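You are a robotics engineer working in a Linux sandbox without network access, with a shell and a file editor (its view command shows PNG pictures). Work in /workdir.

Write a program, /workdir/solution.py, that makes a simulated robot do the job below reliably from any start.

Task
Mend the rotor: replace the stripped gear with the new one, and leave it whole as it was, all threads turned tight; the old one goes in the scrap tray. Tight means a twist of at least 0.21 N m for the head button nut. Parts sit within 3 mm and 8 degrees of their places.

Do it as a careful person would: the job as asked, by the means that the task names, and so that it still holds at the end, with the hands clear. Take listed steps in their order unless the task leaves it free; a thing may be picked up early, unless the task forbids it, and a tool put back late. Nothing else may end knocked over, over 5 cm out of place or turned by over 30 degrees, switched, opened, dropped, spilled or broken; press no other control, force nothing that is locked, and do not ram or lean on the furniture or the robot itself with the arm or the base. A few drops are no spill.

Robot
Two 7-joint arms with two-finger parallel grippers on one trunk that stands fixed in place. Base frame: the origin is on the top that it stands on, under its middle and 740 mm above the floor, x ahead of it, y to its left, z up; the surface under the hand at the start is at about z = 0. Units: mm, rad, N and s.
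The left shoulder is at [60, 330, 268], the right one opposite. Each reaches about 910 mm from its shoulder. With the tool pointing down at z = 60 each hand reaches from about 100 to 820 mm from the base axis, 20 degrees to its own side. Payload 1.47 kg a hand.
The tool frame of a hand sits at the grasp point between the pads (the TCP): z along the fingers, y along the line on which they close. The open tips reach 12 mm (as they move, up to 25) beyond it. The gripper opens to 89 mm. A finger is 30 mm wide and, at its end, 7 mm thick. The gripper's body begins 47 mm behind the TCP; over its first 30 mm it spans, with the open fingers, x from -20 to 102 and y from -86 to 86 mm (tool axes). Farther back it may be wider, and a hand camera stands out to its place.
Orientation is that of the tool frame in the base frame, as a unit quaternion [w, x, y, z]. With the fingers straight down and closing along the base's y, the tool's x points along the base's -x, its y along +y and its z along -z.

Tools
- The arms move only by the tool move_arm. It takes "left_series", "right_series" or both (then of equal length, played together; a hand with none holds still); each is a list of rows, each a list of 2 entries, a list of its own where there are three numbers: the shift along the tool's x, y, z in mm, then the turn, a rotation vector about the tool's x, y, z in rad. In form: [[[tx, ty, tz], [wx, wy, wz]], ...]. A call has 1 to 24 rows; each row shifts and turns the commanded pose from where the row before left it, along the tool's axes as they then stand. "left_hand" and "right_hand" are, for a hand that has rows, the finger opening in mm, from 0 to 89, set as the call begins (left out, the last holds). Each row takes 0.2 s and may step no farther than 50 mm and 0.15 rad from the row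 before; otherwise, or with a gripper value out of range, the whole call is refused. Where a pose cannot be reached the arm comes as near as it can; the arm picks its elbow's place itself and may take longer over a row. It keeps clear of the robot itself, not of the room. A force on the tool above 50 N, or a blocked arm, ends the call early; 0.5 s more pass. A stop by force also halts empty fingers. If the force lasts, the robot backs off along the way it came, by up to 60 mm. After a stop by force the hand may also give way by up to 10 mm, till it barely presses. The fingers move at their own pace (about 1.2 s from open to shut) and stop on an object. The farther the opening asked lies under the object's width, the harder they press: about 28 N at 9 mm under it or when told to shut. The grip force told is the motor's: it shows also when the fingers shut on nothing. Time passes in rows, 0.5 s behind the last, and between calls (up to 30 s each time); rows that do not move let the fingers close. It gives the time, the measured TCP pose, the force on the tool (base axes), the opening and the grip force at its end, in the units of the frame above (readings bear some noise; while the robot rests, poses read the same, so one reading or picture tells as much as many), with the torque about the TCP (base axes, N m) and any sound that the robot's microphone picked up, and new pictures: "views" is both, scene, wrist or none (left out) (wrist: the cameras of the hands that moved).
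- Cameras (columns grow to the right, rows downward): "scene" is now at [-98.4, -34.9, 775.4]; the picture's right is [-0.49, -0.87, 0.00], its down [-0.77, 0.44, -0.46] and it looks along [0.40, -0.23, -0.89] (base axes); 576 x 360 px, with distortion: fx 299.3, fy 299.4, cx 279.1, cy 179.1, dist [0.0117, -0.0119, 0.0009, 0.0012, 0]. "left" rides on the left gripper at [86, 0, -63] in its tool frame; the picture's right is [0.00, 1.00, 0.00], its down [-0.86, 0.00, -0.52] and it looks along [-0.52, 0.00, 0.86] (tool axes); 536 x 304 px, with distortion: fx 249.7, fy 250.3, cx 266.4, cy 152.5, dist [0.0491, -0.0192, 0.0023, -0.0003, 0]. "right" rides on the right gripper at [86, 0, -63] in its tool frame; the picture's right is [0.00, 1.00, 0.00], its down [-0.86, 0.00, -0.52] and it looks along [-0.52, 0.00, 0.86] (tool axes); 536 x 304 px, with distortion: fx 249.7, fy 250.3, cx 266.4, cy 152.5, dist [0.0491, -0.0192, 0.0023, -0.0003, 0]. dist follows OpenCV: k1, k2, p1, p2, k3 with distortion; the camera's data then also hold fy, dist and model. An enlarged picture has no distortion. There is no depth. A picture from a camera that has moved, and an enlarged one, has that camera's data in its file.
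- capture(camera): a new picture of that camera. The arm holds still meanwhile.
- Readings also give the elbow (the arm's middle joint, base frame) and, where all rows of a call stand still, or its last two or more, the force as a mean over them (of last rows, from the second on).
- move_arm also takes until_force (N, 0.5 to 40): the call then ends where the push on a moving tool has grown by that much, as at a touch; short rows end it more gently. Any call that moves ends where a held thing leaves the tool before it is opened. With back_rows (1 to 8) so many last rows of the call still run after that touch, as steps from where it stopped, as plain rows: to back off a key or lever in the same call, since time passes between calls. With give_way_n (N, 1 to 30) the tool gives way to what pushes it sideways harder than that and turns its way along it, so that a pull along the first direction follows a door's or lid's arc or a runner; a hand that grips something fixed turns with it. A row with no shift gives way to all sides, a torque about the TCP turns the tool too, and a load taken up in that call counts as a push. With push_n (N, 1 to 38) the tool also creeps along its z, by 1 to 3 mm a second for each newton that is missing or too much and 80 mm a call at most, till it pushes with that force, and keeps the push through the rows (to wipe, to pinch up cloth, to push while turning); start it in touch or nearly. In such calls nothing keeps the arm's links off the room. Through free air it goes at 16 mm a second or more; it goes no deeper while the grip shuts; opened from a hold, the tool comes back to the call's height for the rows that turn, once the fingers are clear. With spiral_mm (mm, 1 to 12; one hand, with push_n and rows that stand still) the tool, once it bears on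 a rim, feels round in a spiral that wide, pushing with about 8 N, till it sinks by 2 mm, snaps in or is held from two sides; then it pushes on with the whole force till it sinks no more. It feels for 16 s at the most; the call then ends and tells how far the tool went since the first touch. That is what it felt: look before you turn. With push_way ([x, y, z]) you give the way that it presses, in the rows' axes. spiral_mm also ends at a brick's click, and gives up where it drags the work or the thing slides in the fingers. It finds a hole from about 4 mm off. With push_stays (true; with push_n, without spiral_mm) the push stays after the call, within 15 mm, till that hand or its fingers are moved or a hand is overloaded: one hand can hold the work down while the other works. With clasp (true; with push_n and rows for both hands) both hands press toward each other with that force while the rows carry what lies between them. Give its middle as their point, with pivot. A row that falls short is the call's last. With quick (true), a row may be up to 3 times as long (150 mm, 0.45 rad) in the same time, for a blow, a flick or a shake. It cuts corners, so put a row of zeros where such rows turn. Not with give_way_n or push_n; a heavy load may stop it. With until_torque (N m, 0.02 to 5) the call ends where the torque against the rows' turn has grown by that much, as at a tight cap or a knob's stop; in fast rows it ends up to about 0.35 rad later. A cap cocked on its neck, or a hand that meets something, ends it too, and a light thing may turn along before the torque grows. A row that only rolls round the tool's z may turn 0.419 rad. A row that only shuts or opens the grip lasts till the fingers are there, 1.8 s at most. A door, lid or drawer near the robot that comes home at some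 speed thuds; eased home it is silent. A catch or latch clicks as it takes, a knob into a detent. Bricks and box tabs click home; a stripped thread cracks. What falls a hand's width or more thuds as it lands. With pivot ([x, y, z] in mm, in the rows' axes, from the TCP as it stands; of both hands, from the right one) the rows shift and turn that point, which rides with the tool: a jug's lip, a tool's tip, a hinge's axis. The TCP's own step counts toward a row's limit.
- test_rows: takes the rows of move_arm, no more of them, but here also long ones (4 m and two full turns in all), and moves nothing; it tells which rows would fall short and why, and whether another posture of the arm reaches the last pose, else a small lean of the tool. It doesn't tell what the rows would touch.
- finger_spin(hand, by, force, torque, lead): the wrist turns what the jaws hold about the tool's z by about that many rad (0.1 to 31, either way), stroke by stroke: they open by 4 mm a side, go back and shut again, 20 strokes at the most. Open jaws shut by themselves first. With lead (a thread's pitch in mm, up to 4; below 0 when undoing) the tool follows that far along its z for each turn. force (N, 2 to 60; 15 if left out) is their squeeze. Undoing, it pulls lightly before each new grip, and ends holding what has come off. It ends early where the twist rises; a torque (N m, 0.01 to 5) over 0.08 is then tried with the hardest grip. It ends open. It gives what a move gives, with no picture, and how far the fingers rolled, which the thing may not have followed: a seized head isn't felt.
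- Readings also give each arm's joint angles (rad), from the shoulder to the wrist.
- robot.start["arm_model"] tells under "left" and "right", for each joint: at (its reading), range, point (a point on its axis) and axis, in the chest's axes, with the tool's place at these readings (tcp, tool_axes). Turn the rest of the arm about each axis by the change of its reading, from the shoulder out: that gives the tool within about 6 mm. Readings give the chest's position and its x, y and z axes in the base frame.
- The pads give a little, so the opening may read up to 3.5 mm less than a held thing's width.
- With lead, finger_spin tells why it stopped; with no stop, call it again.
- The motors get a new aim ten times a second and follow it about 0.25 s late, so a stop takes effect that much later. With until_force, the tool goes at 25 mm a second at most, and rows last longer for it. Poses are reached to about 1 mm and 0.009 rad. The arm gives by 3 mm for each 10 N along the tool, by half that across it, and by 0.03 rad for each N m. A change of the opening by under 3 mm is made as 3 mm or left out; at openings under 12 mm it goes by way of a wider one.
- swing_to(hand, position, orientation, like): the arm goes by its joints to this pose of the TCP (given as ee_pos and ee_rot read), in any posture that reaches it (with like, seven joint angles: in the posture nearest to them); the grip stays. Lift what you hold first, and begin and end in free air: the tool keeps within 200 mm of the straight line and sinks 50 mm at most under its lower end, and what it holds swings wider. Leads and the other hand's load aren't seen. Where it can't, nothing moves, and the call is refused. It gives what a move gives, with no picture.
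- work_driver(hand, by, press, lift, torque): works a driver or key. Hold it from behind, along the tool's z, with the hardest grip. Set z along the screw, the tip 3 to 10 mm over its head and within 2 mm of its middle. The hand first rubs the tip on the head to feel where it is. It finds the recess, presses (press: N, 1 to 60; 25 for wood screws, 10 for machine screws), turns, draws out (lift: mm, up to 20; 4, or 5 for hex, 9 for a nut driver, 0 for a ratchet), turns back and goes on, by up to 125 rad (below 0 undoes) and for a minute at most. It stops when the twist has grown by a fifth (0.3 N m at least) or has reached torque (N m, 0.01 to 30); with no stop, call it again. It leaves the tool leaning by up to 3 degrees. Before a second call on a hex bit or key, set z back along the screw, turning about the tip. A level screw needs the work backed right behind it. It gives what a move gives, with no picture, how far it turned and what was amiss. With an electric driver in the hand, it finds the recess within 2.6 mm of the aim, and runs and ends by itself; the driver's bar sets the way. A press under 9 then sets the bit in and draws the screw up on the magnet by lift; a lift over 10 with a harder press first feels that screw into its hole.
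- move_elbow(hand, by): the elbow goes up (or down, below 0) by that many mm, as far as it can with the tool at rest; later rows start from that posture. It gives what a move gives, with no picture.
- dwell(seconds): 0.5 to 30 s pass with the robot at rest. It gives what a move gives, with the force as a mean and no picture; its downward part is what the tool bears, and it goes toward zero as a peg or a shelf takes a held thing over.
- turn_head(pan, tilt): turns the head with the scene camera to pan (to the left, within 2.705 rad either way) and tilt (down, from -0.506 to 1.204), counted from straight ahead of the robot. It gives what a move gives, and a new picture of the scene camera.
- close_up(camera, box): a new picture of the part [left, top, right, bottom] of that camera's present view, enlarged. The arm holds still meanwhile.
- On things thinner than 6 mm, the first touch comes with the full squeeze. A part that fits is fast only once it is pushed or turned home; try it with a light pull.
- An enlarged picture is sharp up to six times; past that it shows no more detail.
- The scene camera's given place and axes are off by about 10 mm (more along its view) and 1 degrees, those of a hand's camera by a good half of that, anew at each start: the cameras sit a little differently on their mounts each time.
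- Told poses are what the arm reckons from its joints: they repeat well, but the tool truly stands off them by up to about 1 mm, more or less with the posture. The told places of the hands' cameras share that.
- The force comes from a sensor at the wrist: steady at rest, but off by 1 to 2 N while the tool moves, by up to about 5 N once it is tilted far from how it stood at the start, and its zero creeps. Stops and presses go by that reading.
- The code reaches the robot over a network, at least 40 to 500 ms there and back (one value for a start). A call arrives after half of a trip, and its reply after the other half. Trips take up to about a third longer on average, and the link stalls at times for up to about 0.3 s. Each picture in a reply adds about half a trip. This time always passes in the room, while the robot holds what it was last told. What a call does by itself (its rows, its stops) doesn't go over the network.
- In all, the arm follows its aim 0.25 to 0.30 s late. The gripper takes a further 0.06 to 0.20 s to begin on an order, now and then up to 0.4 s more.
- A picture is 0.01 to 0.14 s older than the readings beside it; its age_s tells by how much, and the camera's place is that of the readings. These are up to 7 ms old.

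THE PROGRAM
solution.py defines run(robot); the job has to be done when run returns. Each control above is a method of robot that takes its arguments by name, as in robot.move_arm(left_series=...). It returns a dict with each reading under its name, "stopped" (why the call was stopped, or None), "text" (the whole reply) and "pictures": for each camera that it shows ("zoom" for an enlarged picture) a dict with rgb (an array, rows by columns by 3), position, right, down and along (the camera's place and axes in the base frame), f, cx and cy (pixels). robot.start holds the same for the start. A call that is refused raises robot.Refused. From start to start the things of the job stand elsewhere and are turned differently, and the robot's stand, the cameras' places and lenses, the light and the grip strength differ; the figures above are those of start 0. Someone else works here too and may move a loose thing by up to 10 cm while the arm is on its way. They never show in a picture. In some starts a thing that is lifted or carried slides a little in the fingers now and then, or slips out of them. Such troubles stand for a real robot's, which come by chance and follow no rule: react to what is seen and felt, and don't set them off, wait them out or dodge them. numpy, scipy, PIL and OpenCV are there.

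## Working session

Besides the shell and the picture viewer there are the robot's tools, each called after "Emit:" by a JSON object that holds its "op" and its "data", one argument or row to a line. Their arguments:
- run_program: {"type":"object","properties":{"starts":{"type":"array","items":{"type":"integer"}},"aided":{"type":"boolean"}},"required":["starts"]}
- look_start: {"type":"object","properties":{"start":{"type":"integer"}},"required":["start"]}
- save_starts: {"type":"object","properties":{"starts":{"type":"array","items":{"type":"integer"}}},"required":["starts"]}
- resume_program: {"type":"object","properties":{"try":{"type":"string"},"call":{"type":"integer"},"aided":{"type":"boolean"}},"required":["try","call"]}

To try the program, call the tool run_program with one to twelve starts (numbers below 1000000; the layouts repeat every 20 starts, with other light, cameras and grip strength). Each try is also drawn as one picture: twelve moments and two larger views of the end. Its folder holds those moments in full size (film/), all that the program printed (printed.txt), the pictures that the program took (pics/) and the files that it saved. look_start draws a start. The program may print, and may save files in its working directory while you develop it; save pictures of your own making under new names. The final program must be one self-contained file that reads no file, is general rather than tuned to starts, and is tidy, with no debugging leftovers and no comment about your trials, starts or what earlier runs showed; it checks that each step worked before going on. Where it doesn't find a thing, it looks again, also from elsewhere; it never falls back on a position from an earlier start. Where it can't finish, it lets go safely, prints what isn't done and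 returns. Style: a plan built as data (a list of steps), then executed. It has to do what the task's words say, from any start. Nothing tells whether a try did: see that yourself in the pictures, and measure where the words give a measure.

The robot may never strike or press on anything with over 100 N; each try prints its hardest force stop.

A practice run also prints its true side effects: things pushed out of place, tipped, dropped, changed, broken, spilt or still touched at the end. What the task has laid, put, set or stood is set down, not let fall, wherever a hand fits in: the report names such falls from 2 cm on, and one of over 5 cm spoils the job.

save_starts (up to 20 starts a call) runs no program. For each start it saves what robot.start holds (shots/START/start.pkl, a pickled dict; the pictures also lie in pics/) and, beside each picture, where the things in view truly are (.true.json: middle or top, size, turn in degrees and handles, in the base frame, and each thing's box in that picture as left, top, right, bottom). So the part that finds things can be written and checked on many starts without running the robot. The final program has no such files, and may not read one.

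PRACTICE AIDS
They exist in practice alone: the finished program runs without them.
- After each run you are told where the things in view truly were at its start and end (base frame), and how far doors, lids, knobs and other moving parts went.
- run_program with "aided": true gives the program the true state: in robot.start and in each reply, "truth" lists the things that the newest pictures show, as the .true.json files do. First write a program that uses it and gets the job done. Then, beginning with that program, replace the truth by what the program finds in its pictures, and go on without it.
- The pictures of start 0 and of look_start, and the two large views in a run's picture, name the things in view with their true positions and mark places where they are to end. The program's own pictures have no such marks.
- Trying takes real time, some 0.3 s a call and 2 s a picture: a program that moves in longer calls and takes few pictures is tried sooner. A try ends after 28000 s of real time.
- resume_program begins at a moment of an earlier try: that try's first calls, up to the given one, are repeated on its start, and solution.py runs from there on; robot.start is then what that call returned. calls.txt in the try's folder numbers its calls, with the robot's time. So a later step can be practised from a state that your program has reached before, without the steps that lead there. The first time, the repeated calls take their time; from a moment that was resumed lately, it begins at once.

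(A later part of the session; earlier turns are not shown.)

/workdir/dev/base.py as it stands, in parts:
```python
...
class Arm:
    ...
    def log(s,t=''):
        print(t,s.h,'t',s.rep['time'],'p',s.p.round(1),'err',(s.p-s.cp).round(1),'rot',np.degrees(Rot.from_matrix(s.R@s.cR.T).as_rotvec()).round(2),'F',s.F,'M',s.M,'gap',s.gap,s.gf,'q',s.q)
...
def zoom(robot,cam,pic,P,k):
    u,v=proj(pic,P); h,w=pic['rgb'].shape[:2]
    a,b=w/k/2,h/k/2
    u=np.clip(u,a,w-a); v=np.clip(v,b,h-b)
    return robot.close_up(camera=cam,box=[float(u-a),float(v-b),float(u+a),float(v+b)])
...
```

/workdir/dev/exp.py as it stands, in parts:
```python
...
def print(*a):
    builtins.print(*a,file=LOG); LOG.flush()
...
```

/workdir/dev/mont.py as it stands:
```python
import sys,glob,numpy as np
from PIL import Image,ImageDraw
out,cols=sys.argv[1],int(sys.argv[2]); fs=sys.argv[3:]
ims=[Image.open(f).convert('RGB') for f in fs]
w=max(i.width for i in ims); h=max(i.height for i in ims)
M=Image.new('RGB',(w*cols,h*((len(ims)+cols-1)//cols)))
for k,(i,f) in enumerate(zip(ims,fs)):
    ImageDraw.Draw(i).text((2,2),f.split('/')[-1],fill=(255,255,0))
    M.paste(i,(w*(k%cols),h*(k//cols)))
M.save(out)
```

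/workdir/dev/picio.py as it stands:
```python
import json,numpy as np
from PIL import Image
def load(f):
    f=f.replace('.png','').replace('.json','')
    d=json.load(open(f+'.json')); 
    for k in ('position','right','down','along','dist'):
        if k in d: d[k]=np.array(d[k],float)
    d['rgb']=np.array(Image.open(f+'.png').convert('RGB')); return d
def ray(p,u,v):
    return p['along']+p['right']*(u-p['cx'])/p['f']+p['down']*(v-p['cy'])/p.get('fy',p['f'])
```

```bash
cd /workdir; awk '{gsub(/[\[\],]/," "); if ($1 ~ /^[0-9]+$/) {printf "%s:%s(%s,%s) ", $2,$8,$(NF-1),$NF; if (NF>13) print $0} else print "\n"$0}' runs/014_start0/log.txt
```

```text
-144.5:0.06(-72.0,58.0) -145.6:0.06(-72.0,57.0) -147.0:0.07(-72.0,56.0) -148.0:0.08(-72.0,55.0) -149.0:0.07(-72.0,54.0) -150.3:0.09(-72.0,52.0) -151.4:0.07(-72.0,51.0) -152.5:0.09(-72.0,50.0) -153.9:0.08(-72.0,49.0) -154.8:0.09(-72.0,48.0) -156.2:0.08(-72.0,47.0) -157.0:0.1(-72.0,46.0) -158.4:0.12(-72.0,44.0) -159.3:0.16(-72.0,43.0) -160.8:0.13(-72.0,42.0) -161.6:0.14(-72.0,41.0) -162.9:0.14(-72.0,40.0) -164.0:0.18(-72.0,39.0) -165.1:0.14(-72.0,38.0) -166.6:0.18(-72.0,36.0) -167.5:0.19(-72.0,35.0) -168.4:0.25(-72.0,34.0) -169.7:0.21(-72.0,33.0) -170.9:0.35(-72.0,32.0) 
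back
-170.1:-0.02(-72.0,32.0) -169.2:-0.12(-72.0,32.0) -167.6:0.11(-72.0,32.0) -166.6:0.02(-72.0,32.0) -165.6:-0.03(-72.0,32.0) -164.6:-0.1(-72.0,32.0) -163.3:-0.09(-72.0,33.0) -162.2:-0.16(-72.0,33.0) -161.1:-0.2(-72.0,34.0) -160.0:-0.18(-72.0,34.0) -158.7:-0.11(-72.0,36.0) -157.6:-0.12(-72.0,37.0) -156.3:-0.13(-72.0,38.0) -155.3:-0.11(-72.0,39.0) -154.0:-0.11(-72.0,40.0) -153.2:-0.07(-72.0,41.0) -151.8:-0.08(-72.0,43.0) -150.8:-0.09(-72.0,44.0) -149.3:-0.09(-72.0,45.0) -148.4:-0.09(-72.0,46.0) -147.4:-0.07(-72.0,47.0) -146.0:-0.04(-72.0,48.0) -144.8:-0.05(-72.0,49.0) -143.9:-0.03(-72.0,50.0) -142.5:-0.05(-72.0,52.0) 
again
-144.5:0.07(-72.0,50.0) -146.8:0.09(-72.0,47.0) -149.1:0.11(-72.0,45.0) -151.3:0.23(-72.0,43.0) -153.7:0.14(-72.0,41.0) -155.9:0.17(-72.0,39.0) -158.2:0.17(-72.0,37.0) -160.5:0.16(-72.0,35.0) -162.6:0.23(-72.0,33.0) -164.9:0.33(-72.0,32.0) -167.3:0.26(-72.0,30.0) -169.6:0.29(-72.0,28.0) -171.7:0.38(-72.0,26.0) -173.8:0.37(-72.0,25.0) -176.2:0.26(-72.0,24.0) -178.6:0.28(-72.0,24.0) 179.3:0.27(-72.0,23.0) 176.7:0.25(-73.0,23.0) 174.5:0.21(-73.0,23.0) 172.2:0.21(-73.0,23.0) 169.9:0.19(-73.0,22.0) 167.5:0.16(-73.0,22.0) 165.1:0.09(-73.0,22.0) 162.9:0.06(-73.0,22.0) 160.3:-0.05(-73.0,22.0) 158.5:0.11(-73.0,22.0) 156.2:0.2(-73.0,22.0) 153.9:0.41(-73.0,22.0) 151.8:0.43(-73.0,21.0) 149.5:0.32(-73.0,21.0) 147.2:0.18(-73.0,21.0) 144.7:0.27(-73.0,20.0) 142.3:0.27(-73.0,20.0) 140.4:0.27(-73.0,20.0) 137.7:0.24(-73.0,20.0) 135.3:0.21(-73.0,20.0) 133.2:0.17(-73.0,20.0) 130.6:0.09(-73.0,20.0) 128.5:0.(-73.0,20.0) 126.3:0.1(-73.0,19.0) 123.9:0.27(-73.0,19.0) 122.0:0.27(-73.0,19.0) 119.8:0.28(-73.0,19.0) 117.5:0.3(-73.0,18.0) 114.9:0.23(-73.0,18.0) 112.4:0.32(-73.0,18.0) 110.6:0.21(-73.0,18.0) 108.0:0.25(-73.0,17.0) 105.6:0.17(-73.0,17.0) 103.3:0.14(-73.0,17.0) 101.1:0.12(-73.0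,17.0) 98.8:0.15(-73.0,17.0) 96.2:-0.01(-73.0,17.0) 94.1:0.15(-73.0,17.0) 91.9:0.21(-73.0,17.0) 89.7:0.29(-73.0,17.0) 87.7:0.37(-73.0,16.0) 85.4:0.23(-73.0,16.0) 83.0:0.21(-73.0,16.0) 80.6:0.2(-73.0,16.0) 78.3:0.2(-73.0,15.0) 75.9:0.19(-73.0,15.0) 73.7:0.14(-73.0,15.0) 71.0:0.19(-73.0,15.0) 69.0:0.18(-73.0,15.0) 66.6:0.02(-73.0,15.0) 64.1:0.08(-73.0,15.0) 62.0:0.16(-73.0,15.0) 60.0:0.17(-73.0,15.0) 57.6:0.32(-73.0,15.0) 
   TRUTH  ('rotor hub'   282.0  -247.0  145.0   -73.0  0   135.0  155.0 )  ('head button nut'   282.0  -247.0  163.0   15.0  0   155.0  171.0 ) 
```

```bash
cd /workdir; ls runs/009_start0/pics | grep png; python3 dev/mont.py /tmp/m.png 3 $(for s in 0 1 3 10 12 13 17 18; do ls runs/009_start$s/pics/*right.png | sed -n 2p; done) runs/010_start3/pics/$(ls runs/010_start3/pics | grep right.png | tail -1)
```

```text
000_left.png
000_right.png
000_scene.png
003_scene.png
006_right.png
007_zoom.png
010_right.png
011_zoom.png
014_right.png
015_zoom.png
017_right.png
018_zoom.png
021_right.png
022_zoom.png
025_right.png
026_zoom.png
```

View /tmp/m.png

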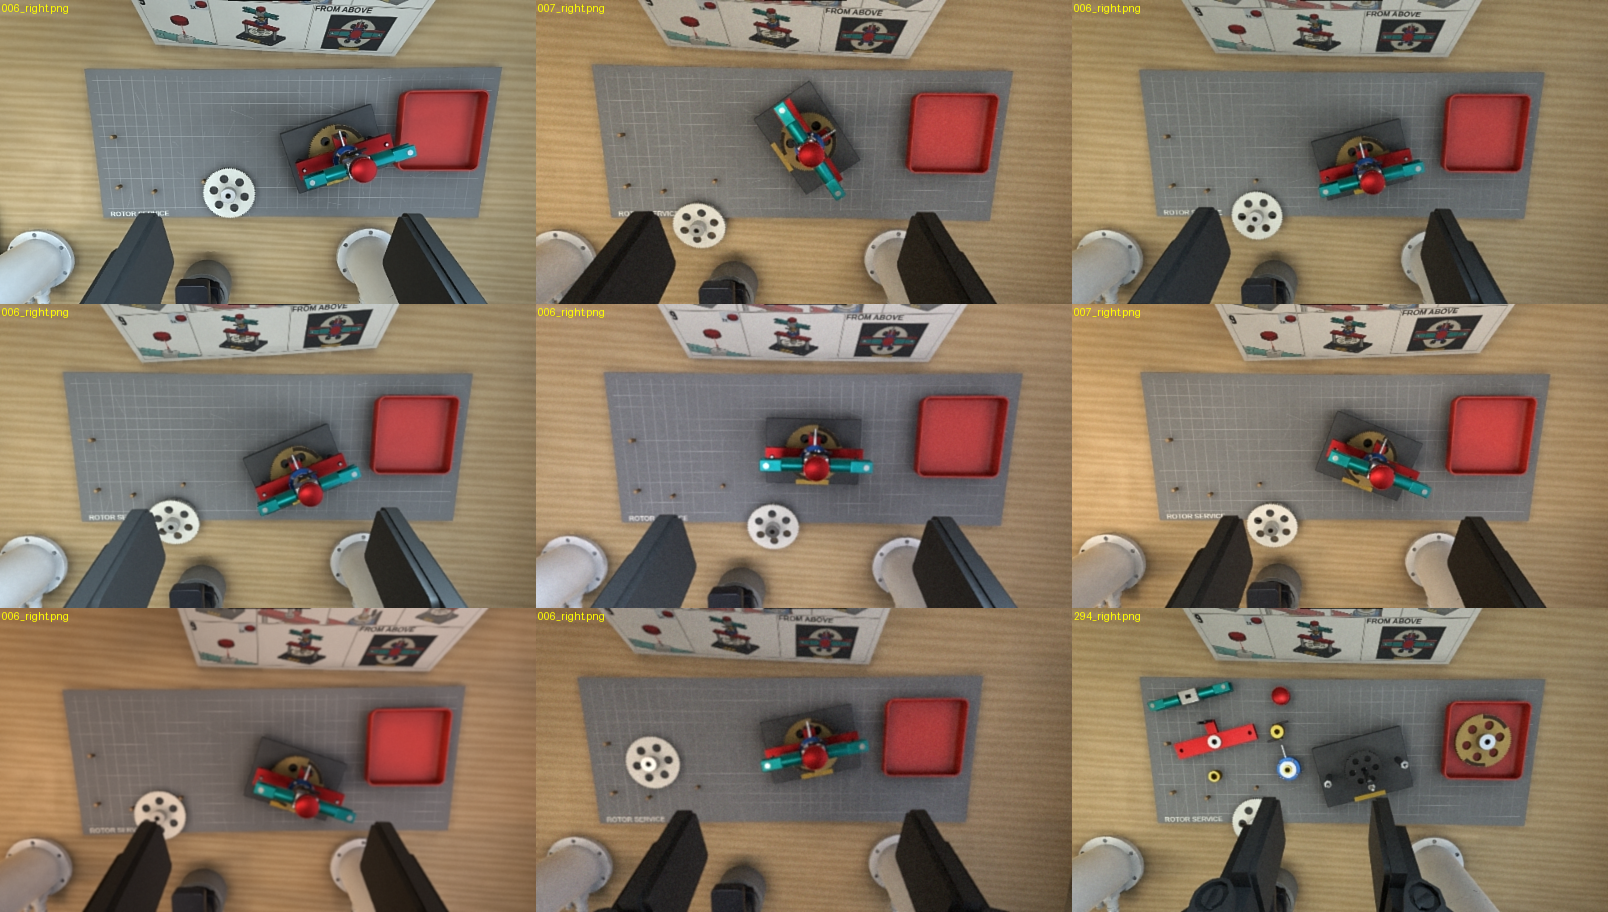

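```bash
cd /workdir; mkdir -p /tmp/v; python3 - <<'EOF'
import pickle,glob
from PIL import Image
for d in ('010','012'):
  for f in glob.glob(f'runs/{d}_start3/s_*.pkl'):
    p=pickle.load(open(f,'rb')); Image.fromarray(p['rgb']).save('/tmp/v/'+f.split('s_')[-1].replace('.pkl','.png'))
EOF
ls /tmp/v; cd /tmp/v; python3 /workdir/dev/mont.py /tmp/m.png 3 nut_re.png hub_re.png driver_re.png swashp_re.png bridge_re.png collar_re.png stripped_re.png cal0.png cal1.png cal2.png cal3.png new_held.png
```

```text
bare0.png
bare1.png
bare2.png
bare3.png
bridge_back.png
bridge_held.png
bridge_on.png
bridge_park.png
bridge_re.png
cal0.png
cal1.png
cal2.png
cal3.png
collar_back.png
collar_held.png
collar_on.png
collar_park.png
collar_re.png
driver_back.png
driver_held.png
driver_on.png
driver_park.png
driver_re.png
hub_back.png
hub_held.png
hub_on.png
hub_park.png
hub_re.png
new_held.png
nut_held.png
nut_on.png
nut_park.png
nut_re.png
over.png
stripped_back.png
stripped_held.png
stripped_on.png
stripped_park.png
stripped_re.png
swashp_back.png
swashp_held.png
swashp_on.png
swashp_park.png
swashp_re.png
tight.png
tight2.png
tip.png
```

View /tmp/m.png

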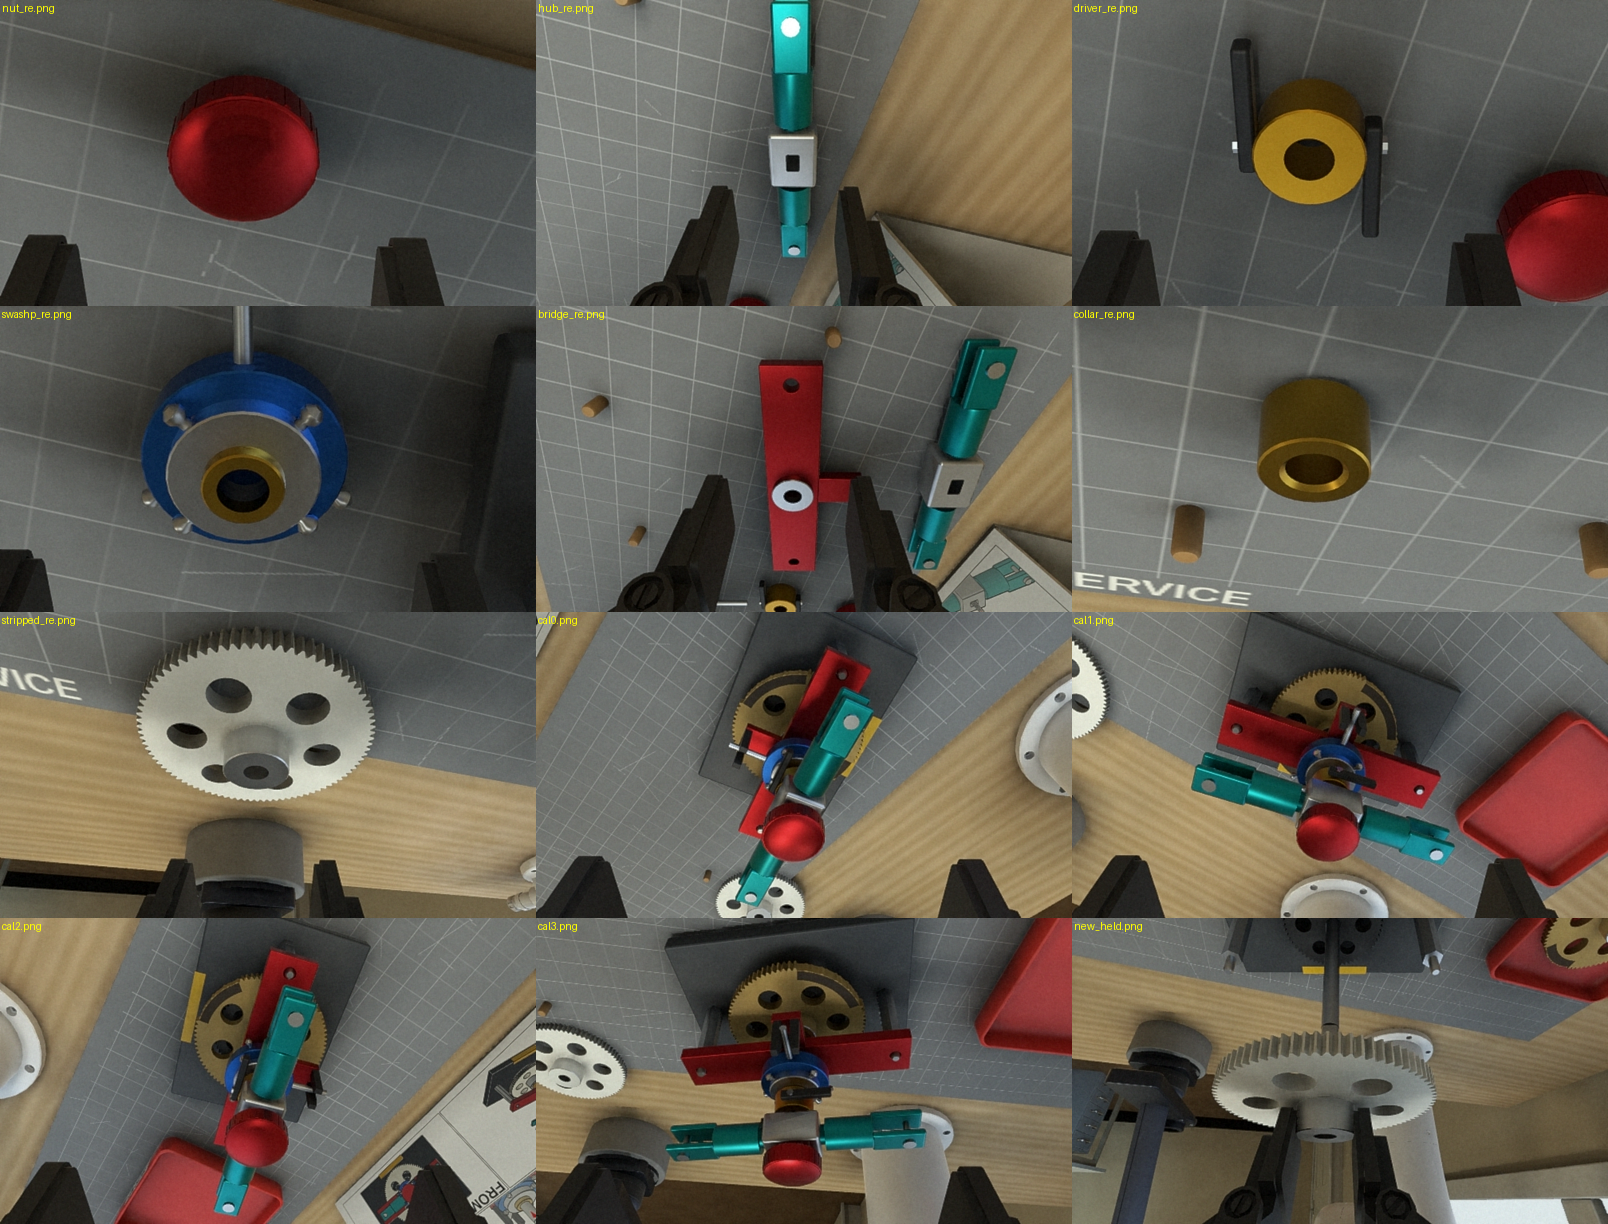

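```bash
cd /workdir; python3 - <<'EOF'
import pickle,json,numpy as np
p=pickle.load(open('runs/010_start3/s_over.pkl','rb'))
print([k for k in p], p['f'],p['cx'],p['cy'])
ts=p['rep']['truth']; ts=ts['things'] if isinstance(ts,dict) else ts
for t in ts: print({k:v for k,v in t.items() if k!='box'})
print(open('runs/009_start0/pics/011_zoom.json').read().replace('\n','').replace('  ',''))
print(open('runs/009_start0/pics/010_right.json').read().replace('\n','').replace('  ',''))
s=pickle.load(open('shots/0/start.pkl','rb')); print({k:v for k,v in s['pictures']['right'].items() if k!='rgb'}); print(s['right_ee_pos'],s['right_ee_rot'],s['arm_model']['right'])
EOF
cd /tmp/v; python3 /workdir/dev/mont.py /tmp/m.png 3 nut_held.png hub_held.png driver_held.png swashp_held.png bridge_held.png collar_held.png nut_on.png swashp_on.png stripped_park.png
```

```text
['position', 'right', 'down', 'along', 'f', 'cx', 'cy', 'age_s', 'rgb', 'rep'] 407.3 423.0 154.8
{'name': 'mast stand', 'centre': [268.0, -181.0, 88.0], 'size': [170.0, 120.0, 157.0], 'yaw': -75.0, 'tilt': 0, 'foot_top_z': [9.0, 166.0]}
{'name': 'tail drive gear', 'centre': [268.0, -181.0, 39.0], 'size': [72.0, 72.0, 8.0], 'yaw': -75.0, 'tilt': 0, 'foot_top_z': [35.0, 43.0]}
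{'name': 'new gear', 'centre': [154.0, 25.0, 20.0], 'size': [100.0, 100.0, 22.0], 'yaw': 33.0, 'tilt': 0, 'foot_top_z': [9.0, 31.0]}
{'name': 'shaft collar', 'centre': [249.0, 101.0, 16.0], 'size': [21.0, 21.0, 14.0], 'yaw': -75.0, 'tilt': 0, 'foot_top_z': [9.0, 23.0]}
{'name': 'bearing bridge', 'centre': [327.0, 98.0, 26.0], 'size': [152.0, 55.0, 34.0], 'yaw': -75.0, 'tilt': 0, 'foot_top_z': [9.0, 43.0]}
{'name': 'swashplate', 'centre': [276.0, -37.0, 21.0], 'size': [44.0, 68.0, 24.0], 'yaw': -75.0, 'tilt': 0, 'foot_top_z': [9.0, 33.0]}
{'name': 'swash driver', 'centre': [335.0, -21.0, 16.0], 'size': [48.0, 31.0, 14.0], 'yaw': -75.0, 'tilt': 0, 'foot_top_z': [9.0, 23.0]}
{'name': 'rotor hub', 'centre': [395.0, 130.0, 19.0], 'size': [148.0, 24.0, 20.0], 'yaw': -75.0, 'tilt': 0, 'foot_top_z': [9.0, 30.0]}
{'name': 'head button nut', 'centre': [399.0, -29.0, 17.0], 'size': [32.0, 32.0, 16.0], 'yaw': 70.0, 'tilt': 0, 'foot_top_z': [9.0, 25.0]}
{'name': 'stripped gear', 'centre': [320.0, -401.0, 24.0], 'size': [100.0, 100.0, 22.0], 'yaw': -75.0, 'tilt': 0, 'foot_top_z': [13.0, 35.0]}
{'name': 'scrap', 'top': [320.0, -400.0, 13.0], 'size': [134.0, 134.0], 'yaw': -90.0}
{'name': 'grey kit board', 'centre': [290.0, -140.0, 11.0], 'size': [730.0, 280.0, 21.0], 'yaw': -90.0, 'tilt': 0, 'foot_top_z': [0.0, 21.0]}
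{'name': 'rotor leaflet', 'centre': [555.0, -123.0, 133.0], 'size': [420.0, 193.0, 265.0], 'yaw': -91.0, 'tilt': 0, 'foot_top_z': [0.0, 265.0]}
{"position": [337.6, -369.3, 321.9], "right": [-0.9098, -0.415, 0.0019], "down": [-0.3529, 0.7759, 0.5229], "along": [-0.2186, 0.4751, -0.8524], "f": 406.0, "cx": 268.8, "cy": 159.7, "age_s": 0.042}
{"position": [337.5, -369.6, 321.6], "right": [-0.9103, -0.4139, 0.0021], "down": [-0.3515, 0.7758, 0.5239], "along": [-0.2186, 0.4762, -0.8517], "f": 249.7, "cx": 266.4, "cy": 152.5, "fy": 250.3, "dist": [0.0491, -0.0192, 0.0023, -0.0003, 0], "model": "radial", "age_s": 0.051}
{'position': array([ 291. , -501.4,  415.8]), 'right': array([-0.e+00,  1.e+00,  4.e-04]), 'down': array([ 8.547e-01, -2.000e-04,  5.190e-01]), 'along': array([ 5.190e-01,  4.000e-04, -8.547e-01]), 'f': 249.7, 'cx': 266.4, 'cy': 152.5, 'fy': 250.3, 'dist': array([ 0.0491, -0.0192,  0.0023, -0.0003,  0.    ]), 'model': 'radial', 'age_s': 0.049}
[377.4, -501.6, 353.0] [0.001, 0.0, 1.0, 0.0] {'at': [-1.08071, -0.45099, 0.44942, 2.06682, 0.19234, 1.48597, 2.45428], 'range': [[-3.05433, 3.05433], [-2.02458, 2.05949], [-3.05433, 3.05433], [-0.05236, 3.15905], [-3.05433, 3.05433], [-1.65806, 3.10669], [-3.05433, 3.05433]], 'point': [[60.0, -330.0, 0.0], [60.0, -330.0, 0.0], [-0.1, -217.3, 263.7], [40.1, -244.1, 284.4], [318.1, -453.3, 331.7], [318.1, -453.3, 331.7], [377.1, -501.5, 234.8]], 'axis': [[0.0, 0.0, 1.0], [0.8823, 0.4706, 0.0], [-0.2051, 0.3845, 0.9], [0.6106, 0.769, -0.1894], [0.7703, -0.6322, -0.0831], [0.6345, 0.773, 0.0011], [0.0019, -0.0001, -1.0]], 'slides': [False, False, False, False, False, False, False], 'tcp': [377.3, -501.5, 85.0], 'tool_axes': [[-1.0, 0.0, -0.0019], [0.0, 1.0, -0.0001], [0.0019, -0.0001, -1.0]]}
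```

View /tmp/m.png

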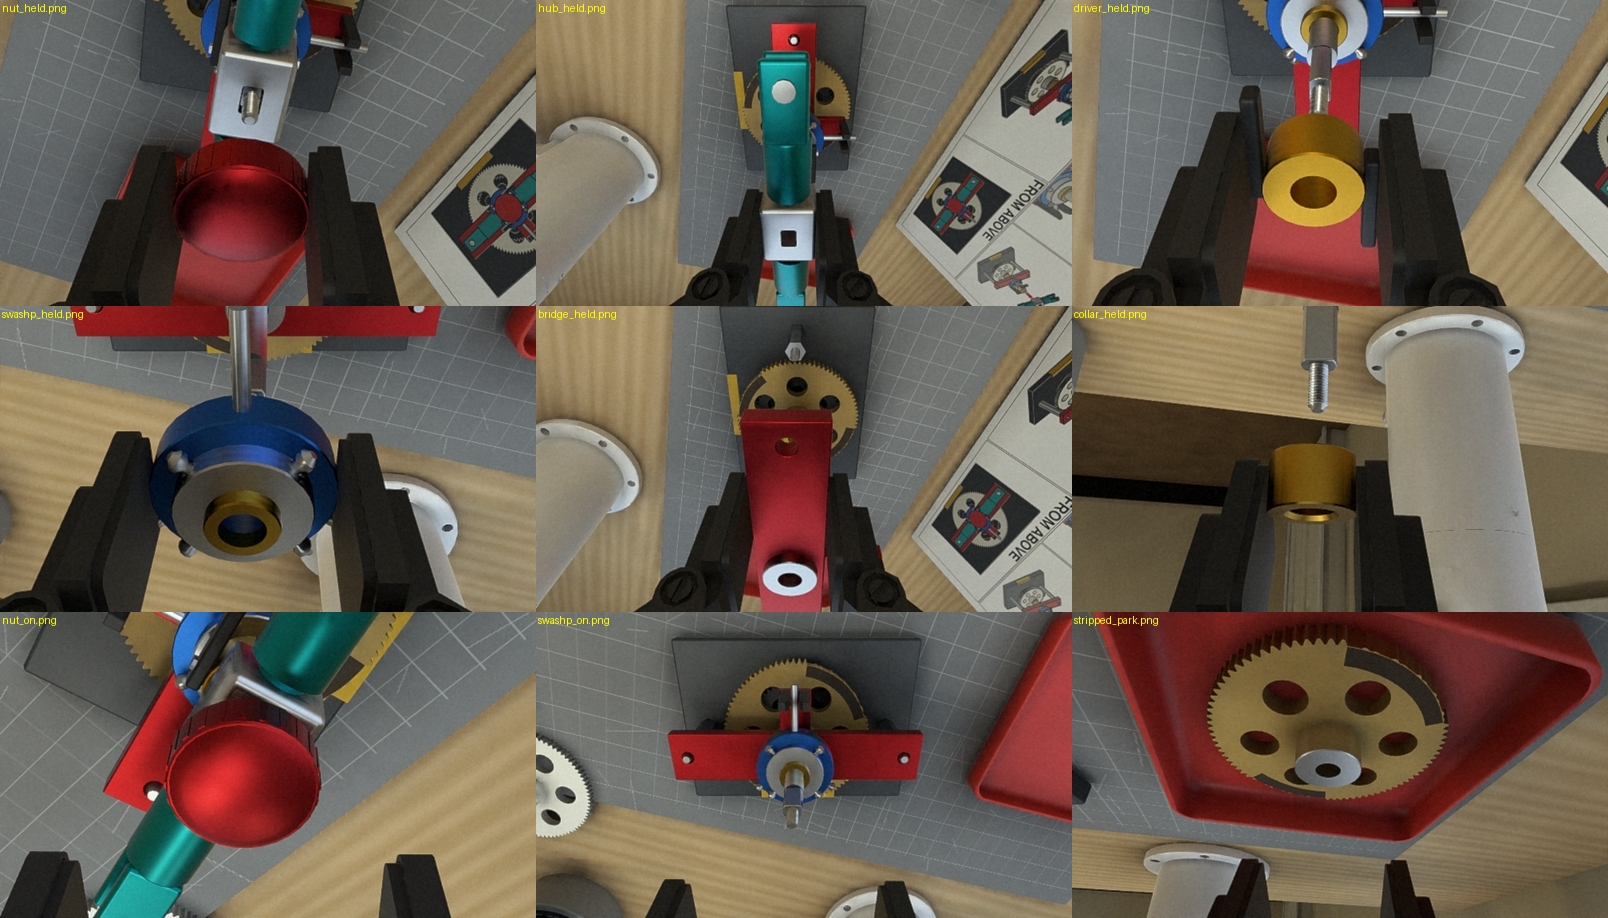

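```bash
mkdir -p /workdir/src; cd /workdir; cat > src/a_geom.py <<'EOF'
"""Mend the rotor: strip the mast, scrap the old gear, fit the new one and rebuild the stack.

The right arm does the work and sees with its own camera. Lengths are in mm, angles in rad,
poses are 4 x 4 matrices in the base frame. A thing's own frame lies in the middle of its foot.
"""
import cv2
import numpy as np
from scipy.ndimage import distance_transform_edt, map_coordinates
from scipy.spatial import ConvexHull
from scipy.spatial.transform import Rotation

UP = np.array([0.0, 0.0, 1.0])


# ---------------------------------------------------------------- geometry

def frame(shift=(0, 0, 0), turn=(0, 0, 0)):
    pose = np.eye(4)
    pose[:3, :3] = Rotation.from_rotvec(turn).as_matrix()
    pose[:3, 3] = shift
    return pose


def upright(x, y, z, yaw=0.0):
    return frame((x, y, z), (0, 0, yaw))


def carry(pose, points):
    return np.asarray(points) @ pose[:3, :3].T + pose[:3, 3]


def inverse(pose):
    return np.linalg.inv(pose)


def raised(pose, height):
    return frame(height * UP) @ pose


def at_height(pose, z):
    return raised(pose, z - pose[2, 3])


def turn_of(pose):
    return Rotation.from_matrix(pose[:3, :3]).as_rotvec()


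def yaw_of(pose):
    return np.arctan2(pose[1, 0], pose[0, 0])


def lean_of(pose):
    return np.arccos(np.clip(pose[2, 2], -1, 1))


def wrap(angle, period=2 * np.pi):
    return (angle + period / 2) % period - period / 2


def distance(a, b):
    return np.linalg.norm(a[:3, 3] - b[:3, 3])


def pointing_down(heading, dip=0.0):
    """Tool axes with the camera looking along heading; dip lowers the camera's side."""
    return frame(turn=(0, 0, heading)) @ frame(turn=(0, np.pi - dip, 0))


def heading_of(tool):
    return np.arctan2(-tool[0, 1], tool[1, 1])


EOF
cat > src/b_shapes.py <<'EOF'
# ---------------------------------------------------------------- shapes

class Solid:
    """A convex piece of a thing."""

    def __init__(self, colour, points):
        hull = ConvexHull(points)
        self.colour = colour
        self.points = hull.points[hull.vertices]
        self.planes = np.unique(hull.equations.round(4), axis=0)

    def moved(self, pose):
        return Solid(self.colour, carry(pose, self.points))

    def depth(self, origin, rays):
        """How far along each ray it is met; infinite where it is missed."""
        gap = -(self.planes[:, :3] @ origin + self.planes[:, 3])
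        rate = rays @ self.planes[:, :3].T
        rate[np.abs(rate) < 1e-9] = 1e-9
        reach = gap / rate
        enter = np.where(rate < 0, reach, 0).max(1)
        leave = np.where(rate > 0, reach, np.inf).min(1)
        return np.where(enter < leave, enter, np.inf)


def block(colour, xs, ys, zs):
    return Solid(colour, [(x, y, z) for x in xs for y in ys for z in zs])


def lathe(colour, rings, x=0.0, y=0.0, sides=24):
    angles = np.arange(sides) * 2 * np.pi / sides
    return Solid(colour, [(x + r * np.cos(a), y + r * np.sin(a), z) for r, z in rings for a in angles])


def drum(colour, radius, zs, x=0.0, y=0.0, sides=24):
    return lathe(colour, [(radius, z) for z in zs], x, y, sides)


def rod(colour, radius, span, z, yaw=0.0):
    return drum(colour, radius, span, sides=16).moved(upright(0, 0, z, yaw) @ frame(turn=(0, np.pi / 2, 0)))


def around(count, *solids):
    return [s.moved(upright(0, 0, 0, 2 * np.pi * k / count)) for k in range(count) for s in solids]


def rounded_square(colour, half, corner, zs):
    angles = np.radians(np.arange(0, 91, 30))
    rim = [(half - corner + corner * np.cos(a), half - corner + corner * np.sin(a)) for a in angles]
    return Solid(colour, [(i * x, j * y, z) for x, y in rim for i in (-1, 1) for j in (-1, 1) for z in zs])


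def gear(colour, hub_radius):
    return [drum("teeth", 48.5, (0, 7.9), sides=40), drum(colour, D('gr',48.5), (D('gz',8)-.1, D('gz',8)), sides=40),
            drum("steel", hub_radius, (8, 22)), *around(6, drum("hole", D('ghr',8.5), (D('gz',8), D('gz',8)+.1), x=D('ghx',30), sides=16))]


def shapes(): return {
    "nut": [drum("red", 9.5, (0, 3)), lathe("red", [(D('nr',16), D('nz0',3)), (D('nr',16), D('nz1',12.5)), (10, D('nz2',15)), (3, 16)])],
    "hub": [block("steel", (-14, 14), (-12, 12), (0, 20)),
            *around(2, rod("teal", D('hr',9), (D('hx0',16), D('hx1',46)), D('hz',10)), block("teal", (D('hx1',46), D('hx2',74)), (-D('hw',9), D('hw',9)), (D('hz0',1), D('hz1',19))))],
    "driver": [drum("brass", D('dr',11), (D('dz0',0), D('dz1',14))), drum("hole", D('db',5), (D('dz1',14), D('dz1',14)+.1)),
               *around(2, block("black", (D('dx0',-4), D('dx1',24)), (D('dy0',-15), D('dy1',-11.5)), (D('dza',4), D('dzb',10))))],
    "swashplate": [drum("blue", D('sr',22), (D('sz0',0), D('sz1',10))), drum("steel", D('sr2',15.5), (D('sz1',10), D('sz2',17))), drum("brass", D('sr3',8), (D('sz2',17), 24)),
                   rod("steel", 1.8, (22, 46), D('spz',5), np.pi / 2)],
    "bridge": [block("red", (-D('bx',76), D('bx',76)), (-D('by',15), D('by',15)), (D('bz0',0), D('bz1',10))), drum("steel", D('br',9.5), (D('bz1',10), 14)),
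               block("red", (-D('bw',8.5), D('bw',8.5)), (15, D('bl',36)), (D('bz2',0), D('bz3',10))), block("black", (-8, 8), (36, 40), (0, 34)),
               *around(2, drum("hole", D('bh',3), (D('bz1',10), D('bz1',10)+.1), x=D('bhx',66), sides=12))],
    "collar": [drum("brass", D('cr',10.5), (0, D('cz',14))), drum("hole", D('cb',5.5), (D('cz',14), D('cz',14)+.1))],
    "old gear": gear("tan", 14),
    "new gear": gear("white", 13),
    "tray": [rounded_square("red", D('th',70), D('tc',10), (0, D('tz',25)))],
    "stand": [block("black", (-85, 85), (-60, 60), (0, D('stz',12))), drum("black", 36, (12, 34)), drum("mast", 5, (34, 157), sides=8),
              *around(2, drum("mast", 6, (12, 70), x=66, sides=8))],
}
SHAPES=shapes()

BOARD_TOP = 9.0
SEATS = {"old gear": 34, "collar": 56, "bridge": 70, "swashplate": 84, "driver": 108, "hub": 126, "nut": 146}
SEATS["new gear"] = SEATS["old gear"]


def tip_reach(gap):
    """How far the finger tips reach beyond the TCP at an opening."""
    return np.interp(gap, [0, 21, 30, 44, 60, 89], [24.8, 25.4, 25.1, 24.0, 21.4, 12.6])


def fingers(gap, spare):
    """Both fingers in the tool frame, grown by spare."""
    tip, pad = tip_reach(gap), gap / 2
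    rows = [(tip + spare, 7), (tip - 15, 13), (tip - 40, 27), (-47, 45)]
    return around(2, Solid("hand", [(x, y, z) for x in (-15 - spare, 15 + spare) for z, thick in rows
                                    for y in (pad - spare / 2, pad + thick + spare)]))


EOF
cat > src/c_vision.py <<'EOF'
# ---------------------------------------------------------------- pictures

def ramp(value, low, high):
    return np.clip((value - low) / (high - low), 0, 1)


SHADES = {
    "red": lambda r, g, b: ramp((r - g) / (r + 12), 0.3, 0.56),
    "teal": lambda r, g, b: ramp((np.minimum(g, 2 * g - b) - r) / (g + 12), 0.15, 0.45),
    "blue": lambda r, g, b: ramp((b - np.maximum(r, g)) / (b + 12), 0.1, 0.32),
    "brass": lambda r, g, b: ramp((g - b) / (g + 12), 0.3, 0.54),
    "tan": lambda r, g, b: ramp((g - b) / (g + 12), 0.12, 0.4),
    "white": lambda r, g, b: np.clip(np.log((np.minimum(g, b) + 1) / 100) / 0.47, -0.8, 1.3),
}


class Lens:
    """What is learnt about the hand camera: its colour cast and how it sits on its mount."""

    def __init__(self):
        self.gains = np.ones(3)
        self.mount = np.zeros(6)

    def balance(self, rgb):
        """Scale the colours so that the grey board reads 100 in each."""
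        rows, columns = rgb.shape[:2]
        pixels = cv2.blur(rgb, (3, 3))[rows // 5:rows * 2 // 3, columns // 6:-columns // 6].reshape(-1, 3) + 1.0
        warmth = np.log(pixels[:, 0] / pixels[:, 2])
        grey = np.median(pixels[np.abs(warmth) < np.percentile(np.abs(warmth), 50)], axis=0)
        self.gains = 100 / grey


class Picture:
    def __init__(self, data, tool, gap, lens):
        self.lens, self.tool, self.gap = lens, tool, gap
        self.rgb = cv2.GaussianBlur(data["rgb"].astype(np.float32), (0, 0), 0.6)
        self.focal, self.centre = data["f"], np.array([data["cx"], data["cy"]]) + PIXOFF
        self.size = np.array(self.rgb.shape[1::-1])
        self.told = frame(data["position"])
        self.told[:3, :3] = Rotation.from_matrix(np.array([data["right"], data["down"], data["along"]]).T).as_matrix()
        self.shades = {}

    def camera(self, mount=None):
        mount = self.lens.mount if mount is None else mount
        axes, pose = self.tool[:3, :3], self.told.copy()
        pose[:3, 3] += axes @ mount[:3]
        pose[:3, :3] = frame(turn=axes @ mount[3:])[:3, :3] @ pose[:3, :3]
        return pose

    def project(self, points, mount=None):
        local = carry(inverse(self.camera(mount)), points)
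        return self.centre + self.focal * local[..., :2] / np.maximum(local[..., 2:], 1.0)

    def shows(self, pixels, border=2):
        return ((pixels > border) & (pixels < self.size - 1 - border)).all(-1)

    def colours(self):
        return self.rgb * self.lens.gains

    def shade(self, colour):
        if colour not in self.shades:
            self.shades[colour] = SHADES[colour](*self.colours().transpose(2, 0, 1))
        return self.shades[colour]

    def read(self, image, pixels):
        return map_coordinates(image, [pixels[..., 1], pixels[..., 0]], order=1, mode="nearest")

    def first_met(self, pixels, scene):
        """For each pixel, the number of the nearest solid in a list of (solid, pose); -1 for none."""
        camera = self.camera()
        rays = np.c_[(pixels - self.centre) / self.focal, np.ones(len(pixels))] @ camera[:3, :3].T
        nearest, met = np.full(len(pixels), np.inf), np.full(len(pixels), -1)
        for number, (solid, pose) in enumerate(scene):
            corners = self.project(carry(pose, solid.points))
            near = np.flatnonzero(((pixels >= corners.min(0)) & (pixels <= corners.max(0))).all(1))
            depth = solid.depth(carry(inverse(pose), camera[:3, 3]), rays[near] @ pose[:3, :3])
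            closer = depth < nearest[near]
            nearest[near[closer]], met[near[closer]] = depth[closer], number
        return met

    def hand(self):
        spare = 1.5 if self.lens.mount.any() else 6.0
        return [(solid, self.tool) for solid in fingers(self.gap, spare)]


def placed(things):
    return [(solid, pose) for name, pose in things.items() for solid in SHAPES[name]]


# ---------------------------------------------------------------- matching shapes to pictures

def outline(picture, solids, pose, others):
    """Points on the visible colour borders of a shape: own place, outward normal in the picture, colour."""
    scene = [(solid, pose) for solid in solids] + others + picture.hand()
    colours = np.array([solid.colour for solid, _ in scene] + ["none"])
    points, normals, owners = [], [], []
    for number, solid in enumerate(solids):
        if solid.colour not in SHADES and solid.colour not in ("hole", "steel"):
            continue
        pixels = picture.project(carry(pose, solid.points))
        ring = ConvexHull(pixels).vertices
        ring = np.append(ring, ring[0])
        sides = np.diff(pixels[ring], axis=0)
        lengths = np.linalg.norm(sides, axis=1)
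        run = np.append(0, np.cumsum(lengths))
        steps = np.linspace(0, run[-1], int(np.clip(run[-1] / 4, 12, 120)), endpoint=False) + 0.5
        side = np.searchsorted(run, steps).clip(1, len(sides)) - 1
        points.append(np.stack([np.interp(steps, run, axis) for axis in solid.points[ring].T], 1))
        normals.append(sides[side][:, ::-1] * (1, -1) / lengths[side, None])
        owners.append(np.full(len(steps), number))
    points, normals, owners = np.concatenate(points), np.concatenate(normals), np.concatenate(owners)
    pixels = picture.project(carry(pose, points))
    probes = np.concatenate([pixels + k * normals for k in (-0.4, 0.4, -2, 2)])
    met = picture.first_met(probes, scene).reshape(4, -1)
    inner, outer = colours[met[2]], colours[met[3]]
    own = np.isin(inner, list(SHADES))
    keep = (picture.shows(pixels, 4) & (met[0] == owners) & (inner == colours[owners]) & (inner != outer)
            & (outer == colours[met[1]]) & (outer != "hand") & (own | np.isin(outer, list(SHADES)) & (met[3] < len(solids))))
    return points[keep], np.where(own[:, None], normals, -normals)[keep], np.where(own, inner, outer)[keep]


def find_borders(picture, pixels, normals, colours, reach):
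    """How far along its normal each colour really ends, in pixels; nan where no border is seen."""
    steps = np.arange(-reach - 3.0, reach + 3.1, 0.5)
    track = pixels[:, None] + steps[:, None] * normals[:, None]
    profile = np.zeros(track.shape[:2])
    for colour in set(colours):
        profile[colours == colour] = picture.read(picture.shade(colour), track[colours == colour])
    weights = np.array([[1, 2, 3, 3, 2, 0, -2, -3, -3, -2, -1]]) / 11.0
    drop = cv2.filter2D(profile, -1, weights)[:, 5:-5]
    steps, rows = steps[5:-5], np.arange(len(drop))
    best = (drop - 0.25 * np.abs(steps) / reach)[:, 1:-1].argmax(1) + 1
    before, peak, after = (drop[rows, best + k] for k in (-1, 0, 1))
    fine = np.clip(0.5 * (after - before) / np.maximum(2 * peak - before - after, 1e-6), -1, 1)
    return np.where(peak > 0.3, steps[best] + 0.5 * fine, np.nan)


def nudged(pose, change):
    return pose @ frame(change[:3], change[3:6])


def fit(solids, guess, pictures, slack, others=(), reach=6.0, calibrate=False):
    """Fit a shape's pose to the colour borders in pictures.

    slack is how far each of the pose's six numbers may plausibly be off, in its own axes. With
    calibrate, the camera's mount is fitted too. Gives the pose and the share of borders that agree.
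    """
    lens = pictures[0].lens
    slack = np.append(slack, np.array([6, 6, 6, 0.015, 0.015, 0.015]) * calibrate)
    free, state = np.flatnonzero(slack), np.append(np.zeros(6), lens.mount)
    agree = 0.0
    for share in (1, 1, 0.6, 0.4, 0.2, 0.1, 0.1):
        pose, rates, misses = nudged(guess, state), [], []
        for picture in pictures:
            points, normals, colours = outline(picture, solids, pose, list(others))
            if len(points) < 8:
                continue
            per_mm = picture.focal / distance(picture.told, pose)
            window = max(3, int(share * reach * per_mm))
            pixels = picture.project(carry(pose, points))
            misses.append(np.stack([find_borders(picture, pixels, normals, colours, window),
                                    np.full(len(points), max(window / 4, 0.4 * per_mm)),
                                    np.full(len(points), max(1.5, 0.8 * per_mm))], 1))
            tries = [state + 1e-3 * slack * (np.arange(12) == k) for k in free]
            rates.append(np.stack([((picture.project(carry(nudged(guess, s), points), s[6:]) - pixels)
                                    * normals).sum(1) * 1e3 for s in tries], 1))
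        if not misses:
            return guess, 0.0
        (miss, scale, limit), rate = np.concatenate(misses).T, np.concatenate(rates)
        seen, step = ~np.isnan(miss), np.zeros(len(free))
        miss = np.where(seen, miss, 0)
        for _ in range(4):
            weight = seen / (1 + ((miss - rate @ step) / scale) ** 2) / (3 * scale) ** 2
            step = np.linalg.solve(rate.T * weight @ rate + np.eye(len(free)),
                                   rate.T * weight @ miss - state[free] / slack[free])
        state[free] += step * slack[free]
        lens.mount = state[6:].copy()
        agree = np.mean(seen & (np.abs(miss - rate @ step) < limit))
    return nudged(guess, state), agree


EOF
cat > dev/vis.py <<'EOF'
import sys,glob,pickle,json
sys.path.insert(0,'/workdir/dev')
DIMS={}
def D(k,v): return DIMS.setdefault(k,v)
import os
if os.path.exists('/workdir/dev/dims.json'): DIMS.update(json.load(open('/workdir/dev/dims.json')))
PIXOFF=0.0
for _f in sorted(glob.glob('/workdir/src/[a-d]_*.py')): exec(compile(open(_f).read(),_f,'exec'))
from PIL import Image
from picio import load
NAMES={'head button nut':'nut','rotor hub':'hub','swash driver':'driver','swashplate':'swashplate','bearing bridge':'bridge','shaft collar':'collar','stripped gear':'old gear','new gear':'new gear','scrap tray':'tray','mast stand':'stand'}
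OFFY={'bridge':12.5,'swashplate':12}
def true_things(ts):
    ts=ts['things'] if isinstance(ts,dict) else ts; out={}
    for t in ts:
        if t['name'] in NAMES:
            n=NAMES[t['name']]; out[n]=upright(*t['centre'][:2],t['foot_top_z'][0],np.radians(t['yaw']))@frame((0,-OFFY.get(n,0),0))
    return out
def tool_of(d):
    cam=frame(d['position']); cam[:3,:3]=Rotation.from_matrix(np.array([d['right'],d['down'],d['along']]).T).as_matrix()
    m=frame((86,0,-63)); m[:3,:3]=Rotation.from_matrix(np.array([[0,1,0],[-.856,0,-.517],[-.517,0,.856]]).T).as_matrix()
    return cam@inverse(m)
def pic_png(f,lens,gap=89):
    d=load(f)
    if 'dist' in d:
        K=np.array([[d['f'],0,d['cx']],[0,d['fy'],d['cy']],[0,0,1]]); K2=K.copy(); K2[1,1]=d['f']; d['rgb']=cv2.undistort(d['rgb'],K,d['dist'],None,K2)
    return Picture(d,tool_of(d),gap,lens)
def pic_pkl(f,lens):
    d=pickle.load(open(f,'rb')); p=Picture(d,tool_of(d),d['rep']['right_finger_gap'],lens); p.truth=true_things(d['rep']['truth']); return p
def draw(p,solids,pose,others=(),k=2,crop=True,full=False):
    im=cv2.resize(np.clip(p.rgb,0,255).astype(np.uint8),None,fx=k,fy=k,interpolation=cv2.INTER_CUBIC)
    if full:
        for s,T in [(s,pose) for s in solids]+p.hand():
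            h=cv2.convexHull(((p.project(carry(T,s.points))+.5)*k-.5).clip(-9000,9000).round().astype(np.int32)); cv2.polylines(im,[h],True,(255,0,255),1)
    pts,n,c=outline(p,solids,pose,list(others)); px=p.project(carry(pose,pts))
    if len(px):
      m=find_borders(p,px,n,c,4)
      for q,mm in zip(px,m): cv2.circle(im,tuple(((q+.5)*k-.5).round().astype(int).tolist()),1,(0,255,0) if abs(mm)<1.5 else (255,255,0) if mm==mm else (255,0,255),-1)
      if crop:
        a=p.project(carry(pose,np.concatenate([s.points for s in solids]))); lo=np.maximum(a.min(0)-12,0)*k; hi=(a.max(0)+12)*k; im=im[int(lo[1]):int(hi[1]),int(lo[0]):int(hi[0])]
    return im
def sheet(ims,f='/tmp/m.png',W=1500):
    x=y=h=0; P=[]
    for im in ims:
        if x+im.shape[1]>W: x=0;y+=h;h=0
        P.append((x,y,im)); x+=im.shape[1]+2; h=max(h,im.shape[0]+2)
    M=Image.new('RGB',(W,y+h))
    for x,y,im in P: M.paste(Image.fromarray(im),(x,y))
    M.save(f)
def rotor_solids():
    return SHAPES['stand']+[s.moved(upright(0,0,SEATS[n])) for n in SEATS if n!='new gear' for s in SHAPES[n]]
def show(T): return np.r_[T[:3,3],np.degrees(yaw_of(T)),np.degrees(lean_of(T))].round(1)
np.set_printoptions(suppress=True,linewidth=200)
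EOF
cat > /tmp/t1.py <<'EOF'
exec(open('/workdir/dev/vis.py').read())
import time
ims=[]
for s in (0,1,3,10,12,13,17,18):
    lens=Lens(); fs=sorted(glob.glob(f'runs/009_start{s}/pics/*right.png')); lens.balance(load(fs[1])['rgb'])
    zs=sorted(glob.glob(f'runs/009_start{s}/pics/*zoom.png'))
    pics=[pic_png(f,lens) for f in zs[1:5]]
    T=true_things(json.load(open(glob.glob(f'shots/{s}/pics/*scene.true.json')[0])))['stand']
    t=time.time(); R=rotor_solids(); P,a=fit(R,T@upright(2,-2,0,0.04),pics,[8,8,1,0,0,.2],reach=10,calibrate=True)
    print(s,(100/lens.gains).round(),show(T),show(P),round(a,2),lens.mount[:3].round(1),np.degrees(lens.mount[3:]).round(2),round(time.time()-t,1))
    if s in(3,17): ims+=[draw(p,R,P) for p in pics]
sheet(ims,W=1900)
EOF
python3 /tmp/t1.py
```

```text
0 [119. 128. 132.] [ 282. -247.    9.  -72.    0.] [ 282.4 -246.6    9.1  -71.9    0. ] 0.48 [-0.1 -3.4  5.4] [ 0.17 -1.15  0.58] 0.6
1 [113. 111. 109.] [ 301. -149.    9. -146.    0.] [ 301.1 -149.1    9.1 -146.1    0. ] 0.47 [-5.9  5.4  7.3] [-0.31 -0.3  -0.41] 0.5
3 [111. 114. 111.] [ 268. -181.    9.  -75.    0.] [ 267.5 -180.9    8.6  -74.8    0. ] 0.5 [ 4.9  6.4 -5. ] [ 0.38 -0.26 -0.29] 0.5
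10 [121. 126. 128.] [ 255. -191.    9.  -67.    0.] [ 254.3 -190.5    9.1  -66.9    0. ] 0.47 [-0.1  0.4 -2. ] [-0.47 -0.22  0.05] 0.5
12 [120. 120. 126.] [ 293. -144.    9.  -91.    0.] [ 292.7 -143.8    8.4  -90.9    0. ] 0.47 [-3.4  0.2  6.3] [ 0.52 -0.16  0.01] 0.6
13 [125. 122. 116.] [ 280. -182.    9. -111.    0.] [ 280.3 -182.6    8.7 -111.3    0. ] 0.48 [ 3.1 -5.7 -1.8] [-0.22 -0.28 -0.06] 0.5
17 [113. 103.  98.] [ 247. -186.    9. -108.    0.] [ 247.3 -185.7    8.4 -107.7    0. ] 0.46 [ 6.2 -0.8 -5. ] [-0.34  0.12 -0.14] 0.5
18 [100.  98.  98.] [ 308. -146.    9.  -79.    0.] [ 307.9 -145.4    8.6  -78.4    0. ] 0.49 [ 3.3  1.5 -7.2] [ 0.27 -0.42  0.18] 0.5
```

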